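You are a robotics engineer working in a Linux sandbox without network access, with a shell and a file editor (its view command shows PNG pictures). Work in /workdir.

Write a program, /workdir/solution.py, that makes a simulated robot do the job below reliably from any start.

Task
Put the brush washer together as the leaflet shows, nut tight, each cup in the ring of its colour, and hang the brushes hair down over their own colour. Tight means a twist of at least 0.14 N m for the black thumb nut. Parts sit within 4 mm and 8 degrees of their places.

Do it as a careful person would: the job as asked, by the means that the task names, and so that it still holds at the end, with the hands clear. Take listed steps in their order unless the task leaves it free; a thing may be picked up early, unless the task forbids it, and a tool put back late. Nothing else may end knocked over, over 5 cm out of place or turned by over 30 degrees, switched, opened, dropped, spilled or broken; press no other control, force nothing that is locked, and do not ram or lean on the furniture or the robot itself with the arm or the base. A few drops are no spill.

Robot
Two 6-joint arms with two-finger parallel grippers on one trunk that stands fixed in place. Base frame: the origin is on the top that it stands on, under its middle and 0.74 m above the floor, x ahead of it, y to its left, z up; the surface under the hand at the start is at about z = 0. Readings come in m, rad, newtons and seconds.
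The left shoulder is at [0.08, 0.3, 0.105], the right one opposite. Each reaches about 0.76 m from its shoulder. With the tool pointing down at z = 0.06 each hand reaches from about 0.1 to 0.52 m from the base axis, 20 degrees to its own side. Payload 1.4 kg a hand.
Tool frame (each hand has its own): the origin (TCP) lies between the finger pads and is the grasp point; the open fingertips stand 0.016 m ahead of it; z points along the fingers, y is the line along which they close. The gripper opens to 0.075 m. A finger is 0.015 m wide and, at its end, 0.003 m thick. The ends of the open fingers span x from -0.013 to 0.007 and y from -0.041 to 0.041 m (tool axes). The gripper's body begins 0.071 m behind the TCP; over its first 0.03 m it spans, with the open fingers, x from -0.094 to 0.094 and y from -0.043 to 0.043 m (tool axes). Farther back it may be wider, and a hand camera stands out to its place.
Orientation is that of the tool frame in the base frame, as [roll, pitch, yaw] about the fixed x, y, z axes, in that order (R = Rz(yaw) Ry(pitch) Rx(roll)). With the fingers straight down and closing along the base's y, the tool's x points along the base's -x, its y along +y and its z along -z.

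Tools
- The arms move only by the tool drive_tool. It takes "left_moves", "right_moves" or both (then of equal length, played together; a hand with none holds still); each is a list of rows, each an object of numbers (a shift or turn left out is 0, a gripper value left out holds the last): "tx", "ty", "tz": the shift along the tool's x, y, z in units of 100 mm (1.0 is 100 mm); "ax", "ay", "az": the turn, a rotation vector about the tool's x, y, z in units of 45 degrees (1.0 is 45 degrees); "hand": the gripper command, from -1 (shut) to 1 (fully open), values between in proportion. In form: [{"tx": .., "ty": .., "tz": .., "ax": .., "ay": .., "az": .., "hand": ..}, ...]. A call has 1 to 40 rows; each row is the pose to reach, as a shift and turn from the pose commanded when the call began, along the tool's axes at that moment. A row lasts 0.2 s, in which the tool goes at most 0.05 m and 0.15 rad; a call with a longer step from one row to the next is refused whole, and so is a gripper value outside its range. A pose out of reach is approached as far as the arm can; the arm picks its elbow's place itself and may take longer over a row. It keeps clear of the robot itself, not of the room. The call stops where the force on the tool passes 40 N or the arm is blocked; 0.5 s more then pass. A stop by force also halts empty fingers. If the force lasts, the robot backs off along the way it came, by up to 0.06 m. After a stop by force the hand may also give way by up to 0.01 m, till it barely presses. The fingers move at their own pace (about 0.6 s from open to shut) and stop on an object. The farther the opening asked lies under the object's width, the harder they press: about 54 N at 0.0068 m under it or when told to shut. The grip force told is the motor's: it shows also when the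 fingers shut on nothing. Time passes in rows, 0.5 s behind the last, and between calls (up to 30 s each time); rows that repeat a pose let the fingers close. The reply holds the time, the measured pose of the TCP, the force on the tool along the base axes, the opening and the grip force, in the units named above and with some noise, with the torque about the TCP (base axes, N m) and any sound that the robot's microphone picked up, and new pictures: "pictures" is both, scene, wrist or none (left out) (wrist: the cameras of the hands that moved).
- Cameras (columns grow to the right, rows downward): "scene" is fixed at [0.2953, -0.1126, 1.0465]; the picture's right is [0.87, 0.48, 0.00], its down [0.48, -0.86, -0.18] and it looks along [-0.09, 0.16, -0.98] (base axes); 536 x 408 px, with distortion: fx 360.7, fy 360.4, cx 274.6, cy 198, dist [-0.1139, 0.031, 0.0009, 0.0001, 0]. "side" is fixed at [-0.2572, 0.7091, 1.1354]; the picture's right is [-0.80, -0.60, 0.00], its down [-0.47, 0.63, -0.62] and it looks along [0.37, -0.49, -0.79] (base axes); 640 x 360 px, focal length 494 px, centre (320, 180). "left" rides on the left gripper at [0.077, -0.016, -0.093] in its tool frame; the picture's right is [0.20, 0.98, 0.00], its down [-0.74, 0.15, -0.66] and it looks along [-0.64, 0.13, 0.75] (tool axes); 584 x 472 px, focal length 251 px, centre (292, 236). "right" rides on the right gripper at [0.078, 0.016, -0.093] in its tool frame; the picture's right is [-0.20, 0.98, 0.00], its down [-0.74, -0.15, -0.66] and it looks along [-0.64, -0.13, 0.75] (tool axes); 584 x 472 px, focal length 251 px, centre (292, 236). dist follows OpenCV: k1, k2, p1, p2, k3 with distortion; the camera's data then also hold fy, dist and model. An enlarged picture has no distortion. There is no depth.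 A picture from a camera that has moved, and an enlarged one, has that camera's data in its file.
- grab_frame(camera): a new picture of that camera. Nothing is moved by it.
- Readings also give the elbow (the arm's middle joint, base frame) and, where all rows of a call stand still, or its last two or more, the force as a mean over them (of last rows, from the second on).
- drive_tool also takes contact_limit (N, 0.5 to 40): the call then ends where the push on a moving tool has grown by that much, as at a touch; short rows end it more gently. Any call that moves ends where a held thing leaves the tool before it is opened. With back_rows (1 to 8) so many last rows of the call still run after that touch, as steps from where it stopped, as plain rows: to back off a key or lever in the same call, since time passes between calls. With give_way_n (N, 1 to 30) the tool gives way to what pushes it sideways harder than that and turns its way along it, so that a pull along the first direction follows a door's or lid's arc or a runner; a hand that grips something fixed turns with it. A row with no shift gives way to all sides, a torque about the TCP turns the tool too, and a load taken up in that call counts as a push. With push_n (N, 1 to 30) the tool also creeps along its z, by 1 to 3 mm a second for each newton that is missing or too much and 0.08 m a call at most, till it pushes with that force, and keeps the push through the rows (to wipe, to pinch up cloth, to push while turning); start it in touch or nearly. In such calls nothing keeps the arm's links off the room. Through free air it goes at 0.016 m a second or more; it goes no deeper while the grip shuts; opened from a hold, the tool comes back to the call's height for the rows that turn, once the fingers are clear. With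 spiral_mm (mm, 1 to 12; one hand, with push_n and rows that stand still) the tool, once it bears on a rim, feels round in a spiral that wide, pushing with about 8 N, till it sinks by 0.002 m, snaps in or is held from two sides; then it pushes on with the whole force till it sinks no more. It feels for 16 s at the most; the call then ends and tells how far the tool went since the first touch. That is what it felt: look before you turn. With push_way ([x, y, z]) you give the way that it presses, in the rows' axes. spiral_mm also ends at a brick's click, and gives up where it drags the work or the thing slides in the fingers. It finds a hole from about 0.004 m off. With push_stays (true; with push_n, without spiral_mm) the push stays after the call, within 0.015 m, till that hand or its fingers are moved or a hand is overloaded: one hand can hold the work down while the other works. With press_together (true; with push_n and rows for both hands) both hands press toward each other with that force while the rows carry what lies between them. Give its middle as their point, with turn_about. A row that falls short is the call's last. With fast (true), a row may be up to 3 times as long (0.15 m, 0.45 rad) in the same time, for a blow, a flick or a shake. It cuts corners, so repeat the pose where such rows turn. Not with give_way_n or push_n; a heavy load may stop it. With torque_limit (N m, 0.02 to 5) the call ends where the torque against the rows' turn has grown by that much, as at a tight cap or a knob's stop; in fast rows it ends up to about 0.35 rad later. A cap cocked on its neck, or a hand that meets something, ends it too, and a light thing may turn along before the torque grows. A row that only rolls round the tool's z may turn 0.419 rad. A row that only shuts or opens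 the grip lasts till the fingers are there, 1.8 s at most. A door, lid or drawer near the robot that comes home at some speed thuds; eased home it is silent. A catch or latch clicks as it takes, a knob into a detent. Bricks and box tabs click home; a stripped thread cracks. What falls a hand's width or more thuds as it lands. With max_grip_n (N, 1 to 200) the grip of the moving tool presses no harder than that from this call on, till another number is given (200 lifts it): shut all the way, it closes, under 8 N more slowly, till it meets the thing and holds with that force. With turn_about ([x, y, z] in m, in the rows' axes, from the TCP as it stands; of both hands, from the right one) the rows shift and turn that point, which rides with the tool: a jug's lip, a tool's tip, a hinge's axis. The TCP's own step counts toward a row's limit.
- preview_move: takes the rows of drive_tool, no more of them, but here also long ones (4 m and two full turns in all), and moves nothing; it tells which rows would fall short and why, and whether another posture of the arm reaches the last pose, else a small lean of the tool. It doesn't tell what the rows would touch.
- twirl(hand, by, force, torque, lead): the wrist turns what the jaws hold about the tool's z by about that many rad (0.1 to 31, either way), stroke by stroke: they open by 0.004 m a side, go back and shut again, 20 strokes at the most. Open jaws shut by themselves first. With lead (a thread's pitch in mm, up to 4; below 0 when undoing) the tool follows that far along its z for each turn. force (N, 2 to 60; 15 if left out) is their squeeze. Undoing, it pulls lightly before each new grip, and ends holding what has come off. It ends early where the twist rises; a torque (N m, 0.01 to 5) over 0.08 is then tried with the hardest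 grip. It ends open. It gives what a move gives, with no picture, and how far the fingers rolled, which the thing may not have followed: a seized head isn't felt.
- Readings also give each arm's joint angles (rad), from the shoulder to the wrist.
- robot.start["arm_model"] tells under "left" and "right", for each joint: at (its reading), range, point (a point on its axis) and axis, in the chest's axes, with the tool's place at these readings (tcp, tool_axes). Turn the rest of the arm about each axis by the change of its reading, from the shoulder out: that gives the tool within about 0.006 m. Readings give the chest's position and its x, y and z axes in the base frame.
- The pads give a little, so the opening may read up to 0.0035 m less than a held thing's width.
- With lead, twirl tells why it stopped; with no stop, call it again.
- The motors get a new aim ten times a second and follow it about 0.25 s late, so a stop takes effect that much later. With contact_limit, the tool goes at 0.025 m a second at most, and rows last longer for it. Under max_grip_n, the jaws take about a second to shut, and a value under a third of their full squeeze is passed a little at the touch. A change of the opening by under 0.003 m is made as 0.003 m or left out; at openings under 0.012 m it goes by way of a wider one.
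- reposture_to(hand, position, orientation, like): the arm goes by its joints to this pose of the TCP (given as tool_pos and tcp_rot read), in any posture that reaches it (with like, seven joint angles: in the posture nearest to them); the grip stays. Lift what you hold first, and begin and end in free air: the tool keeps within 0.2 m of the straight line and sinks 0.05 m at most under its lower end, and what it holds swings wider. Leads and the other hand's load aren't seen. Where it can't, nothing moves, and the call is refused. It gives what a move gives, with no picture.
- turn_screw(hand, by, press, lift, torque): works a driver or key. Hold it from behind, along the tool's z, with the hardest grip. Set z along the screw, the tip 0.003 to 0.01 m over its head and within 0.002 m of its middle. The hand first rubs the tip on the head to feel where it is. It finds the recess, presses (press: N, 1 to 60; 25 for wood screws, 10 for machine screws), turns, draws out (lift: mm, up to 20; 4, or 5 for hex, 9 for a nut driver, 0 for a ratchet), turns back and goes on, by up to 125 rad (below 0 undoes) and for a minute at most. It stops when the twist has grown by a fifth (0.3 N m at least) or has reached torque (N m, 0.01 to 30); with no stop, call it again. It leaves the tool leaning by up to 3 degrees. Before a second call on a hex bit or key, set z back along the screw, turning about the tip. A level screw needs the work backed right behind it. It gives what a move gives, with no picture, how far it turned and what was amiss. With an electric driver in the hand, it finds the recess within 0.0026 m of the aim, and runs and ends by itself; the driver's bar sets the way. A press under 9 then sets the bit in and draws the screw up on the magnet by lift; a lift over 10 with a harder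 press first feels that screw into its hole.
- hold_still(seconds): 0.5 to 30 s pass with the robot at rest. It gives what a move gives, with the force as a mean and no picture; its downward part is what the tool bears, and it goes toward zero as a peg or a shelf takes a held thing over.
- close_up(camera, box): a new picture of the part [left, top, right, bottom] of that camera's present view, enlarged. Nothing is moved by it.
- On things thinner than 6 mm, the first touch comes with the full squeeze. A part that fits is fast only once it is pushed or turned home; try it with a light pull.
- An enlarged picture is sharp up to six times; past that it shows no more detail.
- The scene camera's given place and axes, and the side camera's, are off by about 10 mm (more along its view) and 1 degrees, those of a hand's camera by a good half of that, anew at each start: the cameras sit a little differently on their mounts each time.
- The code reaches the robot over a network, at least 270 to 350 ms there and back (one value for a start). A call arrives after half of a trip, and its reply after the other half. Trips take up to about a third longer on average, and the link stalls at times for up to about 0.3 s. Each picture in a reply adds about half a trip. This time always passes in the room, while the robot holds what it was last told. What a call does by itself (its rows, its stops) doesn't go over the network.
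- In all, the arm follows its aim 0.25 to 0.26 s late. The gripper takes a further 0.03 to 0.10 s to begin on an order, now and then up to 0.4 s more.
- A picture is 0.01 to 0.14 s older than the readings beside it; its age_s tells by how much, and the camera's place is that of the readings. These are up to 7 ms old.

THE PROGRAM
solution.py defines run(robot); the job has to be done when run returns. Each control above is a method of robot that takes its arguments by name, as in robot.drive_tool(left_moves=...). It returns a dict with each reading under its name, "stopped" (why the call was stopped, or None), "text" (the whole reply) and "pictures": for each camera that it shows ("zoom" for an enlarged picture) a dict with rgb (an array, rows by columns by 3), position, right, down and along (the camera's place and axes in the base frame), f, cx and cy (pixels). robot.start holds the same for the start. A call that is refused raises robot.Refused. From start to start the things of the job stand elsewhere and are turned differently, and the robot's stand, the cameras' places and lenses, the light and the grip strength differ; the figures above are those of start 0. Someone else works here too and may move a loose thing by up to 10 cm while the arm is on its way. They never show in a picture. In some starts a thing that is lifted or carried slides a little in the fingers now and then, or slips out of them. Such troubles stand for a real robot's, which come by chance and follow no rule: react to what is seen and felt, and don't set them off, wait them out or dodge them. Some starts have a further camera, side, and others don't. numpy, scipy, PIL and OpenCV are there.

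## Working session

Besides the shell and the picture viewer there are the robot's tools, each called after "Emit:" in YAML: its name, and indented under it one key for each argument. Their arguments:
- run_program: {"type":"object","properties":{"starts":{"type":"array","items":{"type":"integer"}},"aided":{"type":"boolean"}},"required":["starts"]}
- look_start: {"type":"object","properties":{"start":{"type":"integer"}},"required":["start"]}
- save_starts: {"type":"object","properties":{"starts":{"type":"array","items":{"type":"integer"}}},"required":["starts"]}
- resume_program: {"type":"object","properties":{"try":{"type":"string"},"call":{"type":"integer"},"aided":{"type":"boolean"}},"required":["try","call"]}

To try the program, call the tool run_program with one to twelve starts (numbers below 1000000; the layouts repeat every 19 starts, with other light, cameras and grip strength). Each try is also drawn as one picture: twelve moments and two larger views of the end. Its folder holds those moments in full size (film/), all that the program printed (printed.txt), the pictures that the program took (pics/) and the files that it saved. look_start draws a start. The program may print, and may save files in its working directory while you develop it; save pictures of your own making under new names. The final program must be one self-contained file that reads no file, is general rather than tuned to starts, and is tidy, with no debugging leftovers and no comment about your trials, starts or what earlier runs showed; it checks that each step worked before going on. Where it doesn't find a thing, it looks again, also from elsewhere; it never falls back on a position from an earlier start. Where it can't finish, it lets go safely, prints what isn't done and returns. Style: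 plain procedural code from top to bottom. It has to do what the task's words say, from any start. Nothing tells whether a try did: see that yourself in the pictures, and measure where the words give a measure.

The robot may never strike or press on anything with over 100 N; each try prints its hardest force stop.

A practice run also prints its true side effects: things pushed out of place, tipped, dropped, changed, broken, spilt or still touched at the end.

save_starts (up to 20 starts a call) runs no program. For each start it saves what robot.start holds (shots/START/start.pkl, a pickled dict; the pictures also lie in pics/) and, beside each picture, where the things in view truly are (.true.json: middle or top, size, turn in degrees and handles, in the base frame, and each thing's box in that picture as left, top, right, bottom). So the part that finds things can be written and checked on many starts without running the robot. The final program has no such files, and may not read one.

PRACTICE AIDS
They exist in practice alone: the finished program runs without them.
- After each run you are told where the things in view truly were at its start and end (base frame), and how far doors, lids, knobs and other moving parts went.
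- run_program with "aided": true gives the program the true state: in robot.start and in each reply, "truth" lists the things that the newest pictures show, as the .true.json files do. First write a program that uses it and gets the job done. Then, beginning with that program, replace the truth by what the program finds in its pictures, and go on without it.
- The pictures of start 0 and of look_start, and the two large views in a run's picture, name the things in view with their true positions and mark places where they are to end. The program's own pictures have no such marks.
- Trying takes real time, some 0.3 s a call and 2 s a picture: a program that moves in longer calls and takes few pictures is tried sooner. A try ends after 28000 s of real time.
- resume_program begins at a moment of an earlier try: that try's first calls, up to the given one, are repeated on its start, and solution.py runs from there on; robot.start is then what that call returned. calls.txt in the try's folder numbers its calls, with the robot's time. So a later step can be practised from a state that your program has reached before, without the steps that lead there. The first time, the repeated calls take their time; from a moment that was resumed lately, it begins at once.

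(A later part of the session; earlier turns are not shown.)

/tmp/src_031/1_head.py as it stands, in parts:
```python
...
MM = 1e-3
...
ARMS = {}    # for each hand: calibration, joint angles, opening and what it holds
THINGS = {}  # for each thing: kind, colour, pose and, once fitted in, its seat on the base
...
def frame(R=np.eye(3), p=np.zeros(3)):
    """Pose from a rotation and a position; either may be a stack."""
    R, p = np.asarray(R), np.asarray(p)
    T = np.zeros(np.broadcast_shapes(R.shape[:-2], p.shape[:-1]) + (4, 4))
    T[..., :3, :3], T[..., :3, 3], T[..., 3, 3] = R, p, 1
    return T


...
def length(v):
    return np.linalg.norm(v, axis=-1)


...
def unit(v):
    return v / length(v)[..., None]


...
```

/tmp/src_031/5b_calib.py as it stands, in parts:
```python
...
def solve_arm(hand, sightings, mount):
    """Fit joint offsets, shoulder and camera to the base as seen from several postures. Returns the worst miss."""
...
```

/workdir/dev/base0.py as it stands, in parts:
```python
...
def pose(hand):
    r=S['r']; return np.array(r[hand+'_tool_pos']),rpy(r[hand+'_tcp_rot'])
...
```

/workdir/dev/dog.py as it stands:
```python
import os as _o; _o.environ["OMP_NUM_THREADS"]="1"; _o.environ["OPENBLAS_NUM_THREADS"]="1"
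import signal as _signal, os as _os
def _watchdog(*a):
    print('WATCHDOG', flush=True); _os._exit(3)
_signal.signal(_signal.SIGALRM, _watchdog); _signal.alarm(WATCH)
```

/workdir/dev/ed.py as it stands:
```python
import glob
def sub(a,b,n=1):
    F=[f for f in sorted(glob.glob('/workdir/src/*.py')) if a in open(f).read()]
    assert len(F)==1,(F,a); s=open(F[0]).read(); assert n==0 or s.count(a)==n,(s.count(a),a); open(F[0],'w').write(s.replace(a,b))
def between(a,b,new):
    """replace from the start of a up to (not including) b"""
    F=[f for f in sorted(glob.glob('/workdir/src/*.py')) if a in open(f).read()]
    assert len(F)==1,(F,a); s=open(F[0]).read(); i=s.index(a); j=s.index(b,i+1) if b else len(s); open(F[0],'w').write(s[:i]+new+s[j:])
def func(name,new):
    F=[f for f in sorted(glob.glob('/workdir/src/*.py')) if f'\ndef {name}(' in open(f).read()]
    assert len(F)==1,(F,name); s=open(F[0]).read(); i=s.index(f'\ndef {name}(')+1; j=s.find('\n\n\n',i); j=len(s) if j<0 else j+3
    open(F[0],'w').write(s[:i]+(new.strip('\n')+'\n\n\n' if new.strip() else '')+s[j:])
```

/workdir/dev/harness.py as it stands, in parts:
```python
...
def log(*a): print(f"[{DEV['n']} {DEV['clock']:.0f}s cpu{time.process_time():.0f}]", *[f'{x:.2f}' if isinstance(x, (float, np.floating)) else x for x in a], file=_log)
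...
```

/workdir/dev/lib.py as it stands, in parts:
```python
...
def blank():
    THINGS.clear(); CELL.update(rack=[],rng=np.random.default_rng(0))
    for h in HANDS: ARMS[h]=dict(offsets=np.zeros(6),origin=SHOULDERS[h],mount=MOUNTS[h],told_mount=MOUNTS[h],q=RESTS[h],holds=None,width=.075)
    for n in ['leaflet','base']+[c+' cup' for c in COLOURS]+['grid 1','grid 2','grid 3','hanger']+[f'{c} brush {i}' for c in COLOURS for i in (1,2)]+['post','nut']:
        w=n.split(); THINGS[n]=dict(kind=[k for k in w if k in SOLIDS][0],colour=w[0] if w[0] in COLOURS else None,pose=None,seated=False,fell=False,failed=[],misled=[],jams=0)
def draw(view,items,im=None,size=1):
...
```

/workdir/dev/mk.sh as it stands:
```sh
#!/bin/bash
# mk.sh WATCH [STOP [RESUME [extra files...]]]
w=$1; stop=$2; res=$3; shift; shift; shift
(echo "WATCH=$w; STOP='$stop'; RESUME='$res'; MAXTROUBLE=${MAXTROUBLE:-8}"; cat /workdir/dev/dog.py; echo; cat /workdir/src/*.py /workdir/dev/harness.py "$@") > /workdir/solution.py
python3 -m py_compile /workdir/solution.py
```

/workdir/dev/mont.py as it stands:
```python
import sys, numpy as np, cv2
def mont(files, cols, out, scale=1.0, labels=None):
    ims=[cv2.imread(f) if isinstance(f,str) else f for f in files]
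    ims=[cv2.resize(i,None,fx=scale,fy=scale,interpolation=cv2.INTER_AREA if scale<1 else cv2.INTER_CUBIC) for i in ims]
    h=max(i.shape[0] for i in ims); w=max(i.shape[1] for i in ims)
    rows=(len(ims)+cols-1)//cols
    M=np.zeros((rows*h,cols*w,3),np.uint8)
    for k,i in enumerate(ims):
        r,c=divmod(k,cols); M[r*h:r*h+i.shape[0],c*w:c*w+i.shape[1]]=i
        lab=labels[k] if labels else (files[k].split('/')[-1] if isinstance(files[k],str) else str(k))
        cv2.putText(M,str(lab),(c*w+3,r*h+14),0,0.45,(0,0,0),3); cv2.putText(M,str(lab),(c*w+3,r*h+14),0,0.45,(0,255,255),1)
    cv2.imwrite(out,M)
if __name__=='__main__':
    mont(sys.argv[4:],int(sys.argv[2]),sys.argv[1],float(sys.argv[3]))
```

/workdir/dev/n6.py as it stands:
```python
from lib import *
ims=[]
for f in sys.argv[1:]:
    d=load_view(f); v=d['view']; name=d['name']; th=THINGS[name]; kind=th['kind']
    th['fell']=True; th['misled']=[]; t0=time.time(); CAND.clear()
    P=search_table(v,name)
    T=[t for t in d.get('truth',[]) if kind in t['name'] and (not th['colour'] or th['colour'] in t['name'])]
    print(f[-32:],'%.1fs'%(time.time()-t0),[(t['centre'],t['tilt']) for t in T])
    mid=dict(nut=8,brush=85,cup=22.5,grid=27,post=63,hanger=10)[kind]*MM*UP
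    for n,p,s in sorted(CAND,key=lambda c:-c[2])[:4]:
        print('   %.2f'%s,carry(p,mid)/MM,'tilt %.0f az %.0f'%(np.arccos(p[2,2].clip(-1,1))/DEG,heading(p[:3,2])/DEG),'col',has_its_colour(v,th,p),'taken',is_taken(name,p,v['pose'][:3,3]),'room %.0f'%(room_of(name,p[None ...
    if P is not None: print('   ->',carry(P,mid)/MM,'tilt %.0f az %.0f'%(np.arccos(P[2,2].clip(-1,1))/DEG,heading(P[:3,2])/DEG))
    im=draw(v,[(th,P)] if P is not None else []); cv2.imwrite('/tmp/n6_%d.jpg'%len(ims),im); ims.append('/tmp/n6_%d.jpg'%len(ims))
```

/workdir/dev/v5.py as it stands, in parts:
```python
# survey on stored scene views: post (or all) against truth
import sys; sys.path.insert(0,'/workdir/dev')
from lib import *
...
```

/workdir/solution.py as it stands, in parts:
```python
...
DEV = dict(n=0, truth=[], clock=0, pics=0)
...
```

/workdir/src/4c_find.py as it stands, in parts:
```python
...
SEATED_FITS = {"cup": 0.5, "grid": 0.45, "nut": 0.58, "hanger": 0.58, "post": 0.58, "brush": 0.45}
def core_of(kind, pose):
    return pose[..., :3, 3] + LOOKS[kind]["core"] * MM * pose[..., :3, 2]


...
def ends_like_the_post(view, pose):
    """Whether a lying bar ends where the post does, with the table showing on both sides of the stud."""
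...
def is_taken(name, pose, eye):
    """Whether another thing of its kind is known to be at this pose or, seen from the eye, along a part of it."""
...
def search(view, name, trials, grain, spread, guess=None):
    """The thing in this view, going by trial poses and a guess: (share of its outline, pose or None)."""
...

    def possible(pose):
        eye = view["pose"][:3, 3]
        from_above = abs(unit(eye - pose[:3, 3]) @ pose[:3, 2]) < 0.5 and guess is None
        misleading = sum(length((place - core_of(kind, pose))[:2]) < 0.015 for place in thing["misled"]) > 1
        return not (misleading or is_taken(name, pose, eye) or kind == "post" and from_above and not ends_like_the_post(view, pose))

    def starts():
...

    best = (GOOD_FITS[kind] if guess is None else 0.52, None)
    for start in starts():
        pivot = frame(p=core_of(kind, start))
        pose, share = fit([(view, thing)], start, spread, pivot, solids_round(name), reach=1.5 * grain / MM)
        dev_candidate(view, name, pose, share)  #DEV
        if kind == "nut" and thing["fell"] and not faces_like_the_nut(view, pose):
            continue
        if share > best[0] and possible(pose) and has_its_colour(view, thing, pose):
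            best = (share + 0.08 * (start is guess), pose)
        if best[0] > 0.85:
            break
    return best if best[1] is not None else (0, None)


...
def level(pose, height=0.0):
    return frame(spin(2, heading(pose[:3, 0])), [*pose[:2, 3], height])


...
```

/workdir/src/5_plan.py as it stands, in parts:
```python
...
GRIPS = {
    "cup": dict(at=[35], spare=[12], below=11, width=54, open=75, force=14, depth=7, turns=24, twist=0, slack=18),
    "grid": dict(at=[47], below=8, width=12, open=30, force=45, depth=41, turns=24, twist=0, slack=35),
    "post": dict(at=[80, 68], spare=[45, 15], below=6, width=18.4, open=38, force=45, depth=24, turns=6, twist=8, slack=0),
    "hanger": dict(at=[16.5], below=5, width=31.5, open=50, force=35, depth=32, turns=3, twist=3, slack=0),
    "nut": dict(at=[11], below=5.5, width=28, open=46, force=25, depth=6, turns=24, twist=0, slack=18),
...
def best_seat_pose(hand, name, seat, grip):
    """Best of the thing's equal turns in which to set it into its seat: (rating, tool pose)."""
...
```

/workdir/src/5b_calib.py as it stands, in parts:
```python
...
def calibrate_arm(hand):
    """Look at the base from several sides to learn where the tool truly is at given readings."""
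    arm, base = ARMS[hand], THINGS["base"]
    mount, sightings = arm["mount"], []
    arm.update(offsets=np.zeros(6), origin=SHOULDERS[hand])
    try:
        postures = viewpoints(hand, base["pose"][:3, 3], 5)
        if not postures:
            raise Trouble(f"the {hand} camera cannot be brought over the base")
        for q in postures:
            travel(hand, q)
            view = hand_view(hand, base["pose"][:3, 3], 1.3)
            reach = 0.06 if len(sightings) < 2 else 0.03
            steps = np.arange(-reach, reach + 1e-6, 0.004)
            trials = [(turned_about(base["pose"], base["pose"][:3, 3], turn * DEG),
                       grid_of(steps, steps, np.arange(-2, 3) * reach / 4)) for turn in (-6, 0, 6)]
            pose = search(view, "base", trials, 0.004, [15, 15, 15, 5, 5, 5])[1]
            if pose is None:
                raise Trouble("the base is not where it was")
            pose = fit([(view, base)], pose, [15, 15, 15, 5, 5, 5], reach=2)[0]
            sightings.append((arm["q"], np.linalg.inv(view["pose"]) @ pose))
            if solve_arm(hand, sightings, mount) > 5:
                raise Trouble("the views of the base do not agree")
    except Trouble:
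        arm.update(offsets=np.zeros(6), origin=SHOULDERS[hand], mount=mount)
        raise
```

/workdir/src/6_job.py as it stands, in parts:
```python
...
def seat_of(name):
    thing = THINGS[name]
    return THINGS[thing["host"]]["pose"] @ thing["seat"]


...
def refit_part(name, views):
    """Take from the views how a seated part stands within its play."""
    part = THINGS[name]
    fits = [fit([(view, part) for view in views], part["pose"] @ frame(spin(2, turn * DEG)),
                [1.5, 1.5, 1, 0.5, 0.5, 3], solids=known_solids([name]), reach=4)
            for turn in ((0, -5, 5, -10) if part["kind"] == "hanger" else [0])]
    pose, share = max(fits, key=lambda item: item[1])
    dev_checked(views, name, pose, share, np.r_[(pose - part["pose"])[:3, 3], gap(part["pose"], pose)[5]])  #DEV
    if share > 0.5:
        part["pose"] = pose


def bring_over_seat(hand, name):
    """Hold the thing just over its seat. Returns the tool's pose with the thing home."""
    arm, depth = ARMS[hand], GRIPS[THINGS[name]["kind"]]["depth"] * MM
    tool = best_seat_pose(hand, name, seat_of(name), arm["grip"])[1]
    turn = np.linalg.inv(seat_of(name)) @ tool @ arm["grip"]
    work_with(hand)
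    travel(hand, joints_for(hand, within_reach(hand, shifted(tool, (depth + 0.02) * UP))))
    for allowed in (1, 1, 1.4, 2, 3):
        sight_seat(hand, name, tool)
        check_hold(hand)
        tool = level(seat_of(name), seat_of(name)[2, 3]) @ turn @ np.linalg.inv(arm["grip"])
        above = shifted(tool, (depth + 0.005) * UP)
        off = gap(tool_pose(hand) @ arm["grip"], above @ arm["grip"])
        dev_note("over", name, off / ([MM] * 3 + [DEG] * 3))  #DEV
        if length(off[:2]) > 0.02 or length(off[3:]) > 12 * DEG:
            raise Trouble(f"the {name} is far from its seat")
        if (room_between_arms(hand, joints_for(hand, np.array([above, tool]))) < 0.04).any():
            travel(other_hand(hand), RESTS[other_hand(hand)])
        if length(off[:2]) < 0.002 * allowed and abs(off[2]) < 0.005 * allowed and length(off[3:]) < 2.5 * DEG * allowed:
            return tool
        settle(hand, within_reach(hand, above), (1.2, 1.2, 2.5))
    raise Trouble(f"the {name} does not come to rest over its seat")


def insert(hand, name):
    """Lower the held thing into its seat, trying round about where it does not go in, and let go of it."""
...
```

```bash
cd /workdir; for r in runs/031_* runs/029_* runs/028_* runs/027_*; do echo "$r $(grep -h ' solve \|do not agree' $r/log.txt | awk '{ if ($4=="solve" && ($6==5 || $7>4)) printf "%s%s:%s ", substr($5,1,1),$6,$7; else if ($4=="TROUBLE") printf "T "}')"; done 2>/dev/null; grep -n -B6 -A3 "out of reach" runs/031_start100/log.txt runs/031_start103/log.txt runs/031_start111/log.txt | cut -c1-200
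```

```text
runs/031_start100 l5:2.52 r5:3.13 
runs/031_start101 l4:4.91 l5:5.15 T l4:4.84 l5:5.26 T l4:4.52 l5:4.50 r5:1.89 
runs/031_start102 l4:21.05 T l5:3.22 r5:2.26 
runs/031_start103 l5:2.54 r5:2.54 
runs/031_start104 l5:1.89 r5:1.93 
runs/031_start105 l5:2.60 r5:2.78 
runs/031_start106 l4:4.19 l5:4.53 r5:2.93 
runs/031_start107 l5:3.83 r5:1.72 
runs/031_start108 l5:2.76 r5:2.65 
runs/031_start109 l5:3.51 r5:1.89 
runs/031_start110 l5:2.46 r5:2.18 
runs/031_start111 l5:2.19 r5:2.96 
runs/029_start13 l5:2.26 r5:3.67 
runs/029_start20 l5:3.00 r5:3.04 
runs/029_start23 l5:4.11 r5:2.89 
runs/029_start25 l4:5.00 l5:5.25 T l4:4.38 l5:3.97 r5:3.55 
runs/029_start29 l5:3.58 r5:2.29 
runs/029_start9 l5:2.02 r5:3.09 
runs/028_* 
runs/027_start12 l5:4.51 r5:1.82 
runs/027_start13 l5:2.30 r5:2.75 
runs/027_start14 l5:3.62 r5:1.61 
runs/027_start15 l5:2.50 r5:2.65 
runs/027_start16 l5:2.76 r5:2.11 
runs/027_start17 l5:2.45 r5:2.34 
runs/027_start18 l5:2.18 r5:2.94 
runs/027_start22 l5:4.38 r5:1.46 
runs/027_start23 l5:4.18 r4:4.38 r5:3.99 
runs/027_start24 l5:2.34 r5:2.28 
runs/027_start8 l5:2.83 r5:1.79 
runs/027_start9 l5:1.97 r5:2.92 
runs/031_start100/log.txt-266-[406 926s cpu59] watched 0.84 [-1.8 -1.9 -4.2  1.  -0.8 -0.4]
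runs/031_start100/log.txt-267-[406 926s cpu60] watcher 148 0.74
runs/031_start100/log.txt-268-[408 934s cpu60] watched 0.79 [ 0.9 -1.6 -0.6 -0.2  0.3 -0.2]
runs/031_start100/log.txt-269-[408 934s cpu61] held first blue brush 2 0.79 [-2.8  6.7  4.3 -1.1 -0.5  0. ] rel[3.7 0.4 1.9] tilt2 mytilt 2.83
runs/031_start100/log.txt-270-[408 934s cpu62] checked hanger 2 0.82 [-0.6 -0.3  0.3 -5.4] rel[0.6 1.1 0.6] tilt0
runs/031_start100/log.txt-271-[408 934s cpu62] over first blue brush [-11.7  -0.7 -11.1   0.4  -2.8  -4.8]
runs/031_start100/log.txt:272:[408 934s cpu62] TROUBLE first blue brush the pose is out of reach
runs/031_start100/log.txt-273-[408 934s cpu62] MARK fit in the first blue brush
runs/031_start100/log.txt-274-[408 934s cpu62] route left 6 2
runs/031_start100/log.txt-275-[409 944s cpu62] MARK holding first blue brush
--
runs/031_start103/log.txt-432-[591 1394s cpu119] watched 0.66 [-0.6  3.4 -5.2 -0.1 -0.5  0.2]
runs/031_start103/log.txt-433-[591 1394s cpu119] watcher 60 0.53
runs/031_start103/log.txt-434-[593 1398s cpu119] watched 0.63 [ 3.3  3.7 -5.2 -0.   0.1  0.5]
runs/031_start103/log.txt-435-[593 1398s cpu119] held second yellow brush 2 0.91 [ 3.4 -0.5  0.6  0.5  0.3 -0. ] rel[0.1 0.7 2.6] tilt2 mytilt 2.82
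runs/031_start103/log.txt-436-[593 1398s cpu120] checked hanger 2 0.51 [-2.3 -1.9 -0.8  6.8] rel[1.5 0.4 1.3] tilt0
runs/031_start103/log.txt-437-[593 1398s cpu120] over second yellow brush [  6.1   5.7 -16.7   2.2   1.8   6.5]
runs/031_start103/log.txt:438:[594 1404s cpu120] TROUBLE second yellow brush the pose is out of reach
runs/031_start103/log.txt-439-[594 1404s cpu120] MARK fit in the second yellow brush
runs/031_start103/log.txt-440-[594 1404s cpu120] MARK holding second yellow brush
runs/031_start103/log.txt-441-[594 1404s cpu120] route left 8 2
--
runs/031_start103/log.txt-450-[601 1418s cpu122] watched 0.69 [-1.2  0.4 -5.2 -0.  -0.4  0.2]
runs/031_start103/log.txt-451-[601 1418s cpu122] watcher 69 0.49
runs/031_start103/log.txt-452-[603 1422s cpu122] watched 0.68 [ 1.6  2.4 -6.5 -0.4 -0.   0.3]
runs/031_start103/log.txt-453-[603 1422s cpu122] held second yellow brush 2 0.83 [-1.3 -1.1  0.3  0.5  0.  -0. ] rel[0.5 0.9 2.1] tilt6 mytilt 6.08
runs/031_start103/log.txt-454-[603 1422s cpu122] checked hanger 2 0.79 [ 0.6 -0.9 -0.  -1.5] rel[ 0.9 -1.8  1. ] tilt0
runs/031_start103/log.txt-455-[603 1422s cpu122] over second yellow brush [-4.1 -0.7  1.1 -0.1  6.1 -2.7]
runs/031_start103/log.txt:456:[603 1422s cpu122] TROUBLE second yellow brush the pose is out of reach
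runs/031_start103/log.txt-457-[603 1422s cpu122] MARK fit in the second yellow brush
runs/031_start103/log.txt-458-[604 1428s cpu122] MARK holding second yellow brush
runs/031_start103/log.txt-459-[604 1428s cpu123] clear left 0.70 40.00 [  3.3 121.3  30.   30.   96.8 111.7  30.  133.1  30.   30.   84.6  97.5]
--
runs/031_start111/log.txt-63-[101 228s cpu31] held yellow cup 1 1.00 [-2.1  0.1  0.3 -0.2 -0.6 -0. ] rel[-0.9  4.4  2.3] tilt0 mytilt 1.08
runs/031_start111/log.txt-64-[101 228s cpu31] MARK holding yellow cup
runs/031_start111/log.txt-65-[101 228s cpu32] route left 16 3
runs/031_start111/log.txt-66-[104 240s cpu32] seen base 0.81 moved [-1.7  1.3  0.1] [-0.1 -0.3  0.6] err[-4.8 -0.4 -0.2] tilt0
runs/031_start111/log.txt-67-[104 240s cpu32] watcher 104 0.70
runs/031_start111/log.txt-68-[104 240s cpu33] route right 58 2
runs/031_start111/log.txt:69:[105 247s cpu33]   stop right None F [0.4 0.  1.2] lag [  6.5  20.1  13.  -33.3  11.5   2.6] ["right hand out of reach, approached as far as the arm can: row 20 (row 20: t
runs/031_start111/log.txt:70:[106 248s cpu33]   stop right None F [-0.1  0.6  1.1] lag [ -99.  -203.2  -80.   316.4 -100.4  -90.7] ["right hand out of reach, approached as far as the arm can: row 1 (r
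runs/031_start111/log.txt-71-[106 248s cpu33] TROUBLE yellow cup the right arm was stopped on its way: the arm fell short
runs/031_start111/log.txt-72-[106 248s cpu33] MARK fit in the yellow cup
runs/031_start111/log.txt-73-[106 248s cpu34] route left 86 2
--
runs/031_start111/log.txt-415-[559 1289s cpu111] watched 0.81 [ 5.4 -0.5 -3.7 -0.2 -0.2  0. ]
runs/031_start111/log.txt-416-[559 1289s cpu112] checked first yellow brush 2 0.73 [ 1.9  1.3 -0.6  0.8] rel[-1.   0.4  4. ] tilt0
runs/031_start111/log.txt-417-[559 1289s cpu112] MARK fit in the second yellow brush
runs/031_start111/log.txt-418-[560 1298s cpu113] route left 103 3
runs/031_start111/log.txt-419-[562 1312s cpu114] route right 76 2
runs/031_start111/log.txt-420-[565 1325s cpu114] seen second yellow brush 0.96 moved [1.7 6.1 4.4] [-0.1 -0.2  0. ] err[1.  5.8 3.2] tilt90
runs/031_start111/log.txt:421:[566 1327s cpu114] TROUBLE second yellow brush the pose is out of reach
runs/031_start111/log.txt-422-[566 1327s cpu114] MARK fit in the second yellow brush
runs/031_start111/log.txt-423-[566 1327s cpu114] route right 1 2
runs/031_start111/log.txt-424-[568 1329s cpu114] seen second yellow brush 0.93 moved [ 3.8 -1.7  1.7] [-0.2  0.5  0. ] err[4.7 4.9 4.6] tilt90
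```

```bash
cd /workdir; sed -n 69,70p runs/031_start111/log.txt | cut -c1-900; python3 - <<'E'
import glob,re,numpy as np
V=[]
for f in sorted(glob.glob('runs/031_*/log.txt')):
    L=open(f).read().split('\n')
    for a,l in zip(L,L[1:]):
        m=re.search(r'checked hanger (\d) ([\d.]+) \[(.*?)\]',l)
        if m and ' held ' in a: V.append((float(m[2]),float(m[3].split()[3])))
V=np.array(V); print(len(V),np.percentile(V[:,0],[0,2,5,10,25,50,100])); print(V[V[:,0]<.66].round(2).tolist())
E
cat src/2_arm.py
```

```text
[105 247s cpu33]   stop right None F [0.4 0.  1.2] lag [  6.5  20.1  13.  -33.3  11.5   2.6] ["right hand out of reach, approached as far as the arm can: row 20 (row 20: the arm would meet the robot's body; short by 0.007 m and 0.017 rad)"]
[106 248s cpu33]   stop right None F [-0.1  0.6  1.1] lag [ -99.  -203.2  -80.   316.4 -100.4  -90.7] ["right hand out of reach, approached as far as the arm can: row 1 (row 1: the arm would meet the robot's body; short by 0.011 m and 0.017 rad)"]
179 [0.51   0.6412 0.718  0.76   0.81   0.86   0.97  ]
[[0.51, 6.8], [0.61, 1.0], [0.57, 2.7], [0.63, -3.5], [0.65, 2.7]]
# ---------------------------------------------------------------- arm

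SHOULDERS = {"left": np.array([0.06, 0.3, 0.105]), "right": np.array([0.06, -0.3, 0.105])}
LOWEST = np.array([-2.5, -1.536, 0.035, -1.536, -1.536, -2.059])
HIGHEST = np.array([2.5, 2.059, 2.85, 1.536, 1.536, 2.059])
FRICTION = np.array([4, 8, 8, 5, 8, 6]) * 1e-3  # how far each joint trails its command
READY = np.array([0, 0.45, 1.3, 1.4, 0, 0])
RESTS = {"left": np.array([1.85, 0.15, 1.45, 1.35, 0, 0]),
         "right": np.array([-0.9, -0.35, 1.75, 1.25, 0, 0])}
WIDEST = 0.075
STRETCHED = 0.4  # elbow angle under which the arm is too straight for fine work


def links(q):
    """Frames of upper arm, forearm, wrist and tool, from the shoulder's axis."""
    swing, shoulder, elbow, pitch, yaw, roll = np.moveaxis(np.asarray(q), -1, 0)
    upper = frame(spin(2, swing)) @ frame(spin(1, shoulder), [0.02, 0, 0])
    fore = upper @ frame(spin(1, elbow - np.pi / 2), [0, 0, 0.264])
    wrist = fore @ frame(spin(1, pitch), [0.245, 0, 0.06])
    hand = wrist @ frame(spin(2, yaw) @ spin(1, np.pi / 2) @ spin(2, roll), [0.074, 0, 0])
    return upper, fore, wrist, hand @ frame(p=[0.044, 0, 0.1663])


def angles(T):
    """Joint angles for a tool pose from the shoulder's axis; NaN out of reach."""
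    W = T[..., :3, 3] - 0.1663 * T[..., :3, 2] - 0.044 * T[..., :3, 0]
    swing = heading(W)
    R = spin(2, -swing) @ T[..., :3, :3]
    yaw = np.arcsin(np.clip(R[..., 1, 2], -1, 1))
    slope = (np.arctan2(-R[..., 2, 2], R[..., 0, 2]) + np.pi / 2) % (2 * np.pi) - np.pi / 2
    rest = spin(1, -np.pi / 2) @ spin(2, -yaw) @ spin(1, -slope) @ R
    out = length(W[..., :2]) - 0.02 - 0.074 * np.cos(slope)
    high = W[..., 2] + 0.074 * np.sin(slope)
    a, b, d = 0.264, np.hypot(0.245, 0.06), np.hypot(out, high)
    with np.errstate(invalid="ignore"):
        shoulder = np.arctan2(out, high) - np.arccos((a * a + d * d - b * b) / (2 * a * d))
    fore = np.arctan2(a * np.cos(shoulder) - high, out - a * np.sin(shoulder)) + np.arctan2(0.06, 0.245)
    return np.stack([swing, shoulder, fore - shoulder + np.pi / 2, slope - fore, yaw,
                     heading(rest[..., :, 0])], -1)


def tool_pose(hand, q=None):
    """Where the tool truly is at these joint readings (the present ones if left out)."""
    arm = ARMS[hand]
    return shifted(links((arm["q"] if q is None else q) + arm["offsets"])[3], arm["origin"])


def joints_for(hand, T):
    """The joint readings at which the tool truly has this pose."""
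    return angles(shifted(T, -ARMS[hand]["origin"])) - ARMS[hand]["offsets"]


def joint_room(q):
    """Angle to the nearest joint limit."""
    return np.nan_to_num(np.minimum(q - LOWEST, HIGHEST - q).min(-1), nan=-1)


def take_readings(reply):
    for hand in HANDS:
        R = Rotation.from_euler("xyz", reply[hand + "_tcp_rot"]).as_matrix()
        ARMS[hand]["q"] = angles(frame(R, reply[hand + "_tool_pos"] - SHOULDERS[hand]))
        ARMS[hand]["width"] = reply[hand + "_width"]
        ARMS[hand]["squeeze"] = reply[hand + "_finger_force"]
        ARMS[hand]["posture"] = list(reply[hand + "_joint angles"])
    return reply


def forget_aim(hand):
    """After a stop the commanded pose lies about where the tool has got to."""
    ARMS[hand].update(aim=ARMS[hand]["q"], way=np.zeros(6), aim_known=False)


def in_short_steps(aims, stride):
    """The rows of joint angles after the first, with more put in where a step is too long for one row."""
    steps = gap(links(aims[:-1])[3], links(aims[1:])[3])
    counts = np.maximum(length(steps[:, :3]) / 0.045, length(steps[:, 3:]) / 0.135) // stride + 1
    return np.vstack([np.linspace(a, b, int(count) + 1)[1:] for a, b, count in zip(aims, aims[1:], counts)])


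def drive(hand, aims, opening=None, **limits):
    """Command these joint angles, one set to a row. Returns why it ended early, or None."""
    arm = ARMS[hand]
    aims = in_short_steps(np.vstack([arm["aim"], np.clip(aims, LOWEST, HIGHEST)]), 3 if "fast" in limits else 1)
    for first in range(0, len(aims), 40):
        part = aims[first:first + 40]
        steps = gap(links(arm["aim"])[3], links(part)[3]) / ([0.1] * 3 + [45 * DEG] * 3)
        rows = [dict(zip(("tx", "ty", "tz", "ax", "ay", "az"), step.tolist())) for step in steps]
        if opening is not None:
            rows = [dict(row, hand=float(2 * opening / WIDEST - 1)) for row in rows]
        try:
            reply = take_readings(CELL["robot"].drive_tool(**{hand + "_moves": rows}, **limits))
        except CELL["robot"].Refused as refusal:
            raise Trouble(f"a move of the {hand} arm was refused: {refusal}")
        arm["aim"] = part[-1]
        dev_reply(hand, reply)  #DEV
        behind = gap(links(arm["q"])[3], links(arm["aim"])[3])
        if reply["stopped"] or "out of reach" in reply["text"] or length(behind[:3]) > 0.03 or length(behind[3:]) > 0.08:
            forget_aim(hand)
            return reply["stopped"] or "the arm fell short"
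    return None


def follow(hand, path, opening=None, **limits):
    """Move through these joint angles, leading each joint by what its friction holds it back."""
    arm = ARMS[hand]
    if joint_room(np.array(path)).min() < -0.06:
        raise Trouble("the pose is out of reach")
    aims, last = [], arm["q"]
    for q in path:
        moving = np.abs(q - last) > 0.0015
        arm["way"] = np.where(moving, np.sign(q - last), arm["way"])
        last = np.where(moving, q, last)
        aims.append(q + FRICTION * arm["way"])
    return drive(hand, np.array(aims), opening, **limits)


def joint_line(a, b, pace=1.0):
    """Joint angles from a to b, in steps that fit into one row each."""
    poses = links(np.linspace(a, b, 21))[3]
    steps = gap(poses[:-1], poses[1:])
    count = 20 * max(length(steps[:, :3]).max() / 0.035, length(steps[:, 3:]).max() / 0.105) / pace
    return np.linspace(a, b, int(count) + 2)[1:]


def straight_line(hand, start, goal, step=0.008):
    """Joint angles that take the tool along a straight line."""
    way = gap(start, goal)
    count = int(max(length(way[:3]) / step, length(way[3:]) / 0.06)) + 1
    return joints_for(hand, start @ nudge(np.outer(np.arange(1, count + 1) / count, way)))


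def slide(hand, goal, step=0.008, **limits):
    """Move the tool straight to the goal. Returns why it ended early, or None."""
    return follow(hand, straight_line(hand, tool_pose(hand), goal, step), **limits)


def settle(hand, goal, within, **limits):
    """Slide down to the goal, and come in anew until the readings agree with it."""
    for tries_left in (3, 2, 1, 0):
        stop = slide(hand, goal, 0.006, **limits)
        miss = np.abs(tool_pose(hand)[:3, 3] - goal[:3, 3])
        if stop or not tries_left or (miss < np.multiply(within, MM)).all():
            return stop
        arm = ARMS[hand]
        arm.update(aim=arm["aim"] + 0.4 * (arm["q"] - joints_for(hand, goal)), aim_known=False)
        slide(hand, raised(goal, 0.005), 0.006)


def renew_aim(hand):
    """Command the present pose outright, so that rows count from a known pose again."""
    arm = ARMS[hand]
    q = np.clip(arm["q"], LOWEST + 0.02, HIGHEST - 0.02)
    T = shifted(links(q)[3], SHOULDERS[hand])
    try:
        take_readings(CELL["robot"].reposture_to(
            hand=hand, position=T[:3, 3].tolist(), like=arm["posture"],
            orientation=Rotation.from_matrix(T[:3, :3]).as_euler("xyz").tolist()))
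        arm.update(aim=q, aim_known=True)
    except CELL["robot"].Refused:
        forget_aim(hand)


def set_fingers(hand, opening, force=200):
    drive(hand, np.array([ARMS[hand]["aim"]] * 2), opening, max_grip_n=force)
    return ARMS[hand]["width"]
```

```bash
cd /workdir; export OMP_NUM_THREADS=1; cat > /tmp/e.py <<'E'
import sys; sys.path.insert(0,'/workdir/dev')
from ed import *
sub('if solve_arm(hand, sightings, mount) > 5:','if solve_arm(hand, sightings, mount) > 8:')
sub('''    if share > 0.5:
        part["pose"] = pose''','''    if share > SEATED_FITS[part["kind"]]:
        part["pose"] = pose''')
sub('''    def possible(pose):
        eye = view["pose"][:3, 3]
        from_above = abs(unit(eye - pose[:3, 3]) @ pose[:3, 2]) < 0.5 and guess is None
        misleading = sum(length((place - core_of(kind, pose))[:2]) < 0.015 for place in thing["misled"]) > 1
        return not (misleading or is_taken(name, pose, eye) or kind == "post" and from_above and not ends_like_the_post(view, pose))
''','''    def possible(pose, sure=False):
        eye = view["pose"][:3, 3]
        some_bar = kind == "post" and not sure and guess is None and abs(unit(eye - pose[:3, 3]) @ pose[:3, 2]) < 0.5
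        misleading = sum(length((place - core_of(kind, pose))[:2]) < 0.015 for place in thing["misled"]) > 1
        return not (misleading or is_taken(name, pose, eye) or some_bar and not ends_like_the_post(view, pose))
''')
sub('if share > best[0] and possible(pose) and has_its_colour','if share > best[0] and possible(pose, share > 0.85) and has_its_colour')
sub('''    arm, depth = ARMS[hand], GRIPS[THINGS[name]["kind"]]["depth"] * MM
    tool = best_seat_pose(hand, name, seat_of(name), arm["grip"])[1]
    turn = np.linalg.inv(seat_of(name)) @ tool @ arm["grip"]
''','''    arm, sizes, planned = ARMS[hand], GRIPS[THINGS[name]["kind"]], seat_of(name)
    tool, depth = best_seat_pose(hand, name, planned, arm["grip"])[1], sizes["depth"] * MM
    turn = np.linalg.inv(planned) @ tool @ arm["grip"]
''')
sub('''        tool = level(seat_of(name), seat_of(name)[2, 3]) @ turn @ np.linalg.inv(arm["grip"])
''','''        seat = seat_of(name)
        if sizes["turns"] > 10:  # a round thing need not turn with its seat
            seat = frame(planned[:3, :3], seat[:3, 3])
        tool = level(seat, seat[2, 3]) @ turn @ np.linalg.inv(arm["grip"])
''')
E
python3 /tmp/e.py; cd dev; R=../runs/031_start106; timeout 300 python3 n6.py $R/s0226_seen.pkl | tail -1; sed -i "s/pose=None,seated=False,fell=False,failed=\[\],misled=\[\],jams=0/pose=None,seated=False,fell=False,failed=[],misled=[],searches=0,jams=0/" lib.py; timeout 550 python3 v5.py $(ls ../runs/031_start1*/s0013_survey.pkl)
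```

```text
   -> [526.47 148.16   8.03] tilt 90 az -88
../runs/031_start100/s0013_survey.pkl ['post 2 [0.84, 0.61, 0.85]']
../runs/031_start101/s0013_survey.pkl ['blue cup MISSING[0.27, 0.21, 0.25, 0.27, 0.16, 0.24]', 'post 1 [0.66, 0.51, 0.5, 0.66]']
../runs/031_start102/s0013_survey.pkl ['post 1 [0.84, 0.62, 0.44, 0.66]']
../runs/031_start103/s0013_survey.pkl ['post 2 [0.8, 0.56, 0.8, 0.52]']
../runs/031_start104/s0013_survey.pkl ['post 3 [0.92]']
../runs/031_start105/s0013_survey.pkl ['post 2 [0.78, 0.54, 0.62, 0.5]']
../runs/031_start106/s0013_survey.pkl ['post 2 [0.92]']
../runs/031_start107/s0013_survey.pkl ['post 3 [0.97]']
../runs/031_start108/s0013_survey.pkl ['post 1 [0.89]']
../runs/031_start109/s0013_survey.pkl ['post 2 [0.89]']
../runs/031_start110/s0013_survey.pkl ['post 2 [0.89]']
../runs/031_start111/s0013_survey.pkl ['post 2 [0.92]']
```

```bash
cd /workdir; python3 -c "
import cv2
im=cv2.imread('runs/031_start101/v0013_survey.jpg'); print(im.shape); cv2.imwrite('/tmp/m.png',im[150:950,300:1300])"; grep "blue cup" runs/031_start101/cands.txt | head -30
```

```text
(1224, 1608, 3)
13 blue cup 0.25 [321.9 286.6   0. ]
13 blue cup 0.21 [225.8 344.    0. ]
13 blue cup 0.24 [329.1 378.5   0. ]
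13 blue cup 0.17 [308.9 338.2   0. ]
13 blue cup 0.26 [320.3 257.7   0. ]
13 blue cup 0.23 [278.  339.1   0. ]
13 grid for the blue cup 0.84 [94.4 31.5  0. ]
13 grid for the blue cup 0.97 [ 293.7 -162.6    0. ]
68 blue cup 0.22 [225.6 344.    0. ]
68 blue cup 0.07 [337.7  -2.7   0. ]
68 blue cup 0.08 [311.1 429.3   0. ]
68 blue cup 0.17 [ 322.3 -392.8    0. ]
68 blue cup 0.16 [ 290.8 -392.4    0. ]
68 blue cup 0.17 [ 354.4 -392.8    0. ]
93 blue cup 0.23 [233.1 343.1   0. ]
93 blue cup 0.13 [246.9 423.    0. ]
93 blue cup 0.15 [ 361.7 -393.7    0. ]
93 blue cup 0.17 [ 329.6 -393.6    0. ]
93 blue cup 0.12 [364.4 413.7   0. ]
93 blue cup 0.19 [ 298.2 -393.1    0. ]
96 blue cup 0.19 [233.4 342.7   0. ]
96 blue cup 0.23 [260.5 340.3   0. ]
96 blue cup 0.11 [220.1 117.9   0. ]
96 blue cup 0.13 [371.1 413.4   0. ]
96 blue cup 0.02 [557.2 236.8   0. ]
96 blue cup 0.15 [434.2  76.5   0. ]
105 blue cup 0.22 [233.5 343.2   0. ]
105 blue cup 0.14 [ 361.8 -393.7    0. ]
105 blue cup 0.17 [ 329.6 -393.6    0. ]
105 blue cup 0.13 [364.3 413.6   0. ]
```

View /tmp/m.png

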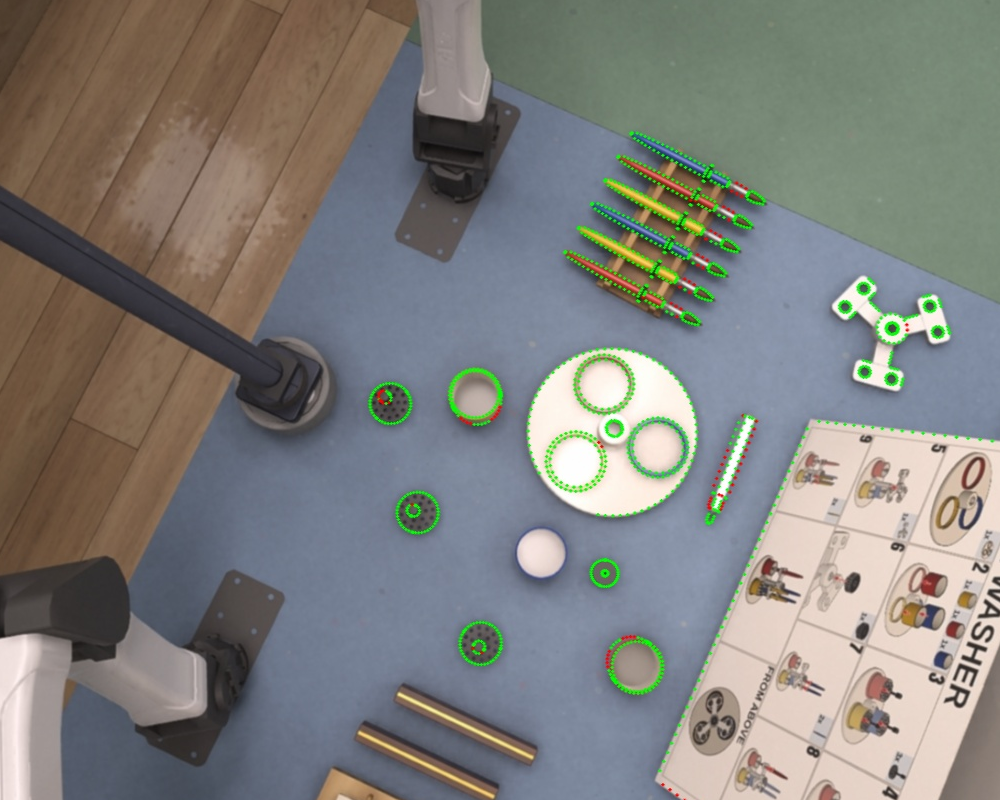

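```bash
cd /workdir; cat > dev/final.sh <<'E'
#!/bin/bash
cat /workdir/src/*.py | grep -v '#DEV$' > ${1:-/workdir/solution.py}
python3 -m py_compile ${1:-/workdir/solution.py} && echo built
E
chmod +x dev/final.sh; dev/final.sh /tmp/clean.py; grep -c dev_ /tmp/clean.py; wc /tmp/clean.py; MAXTROUBLE=30 dev/mk.sh 5400 "" ""; rm -rf /tmp/src_032; cp -r src /tmp/src_032
```

```text
built
0
  2197  13691 105960 /tmp/clean.py
```

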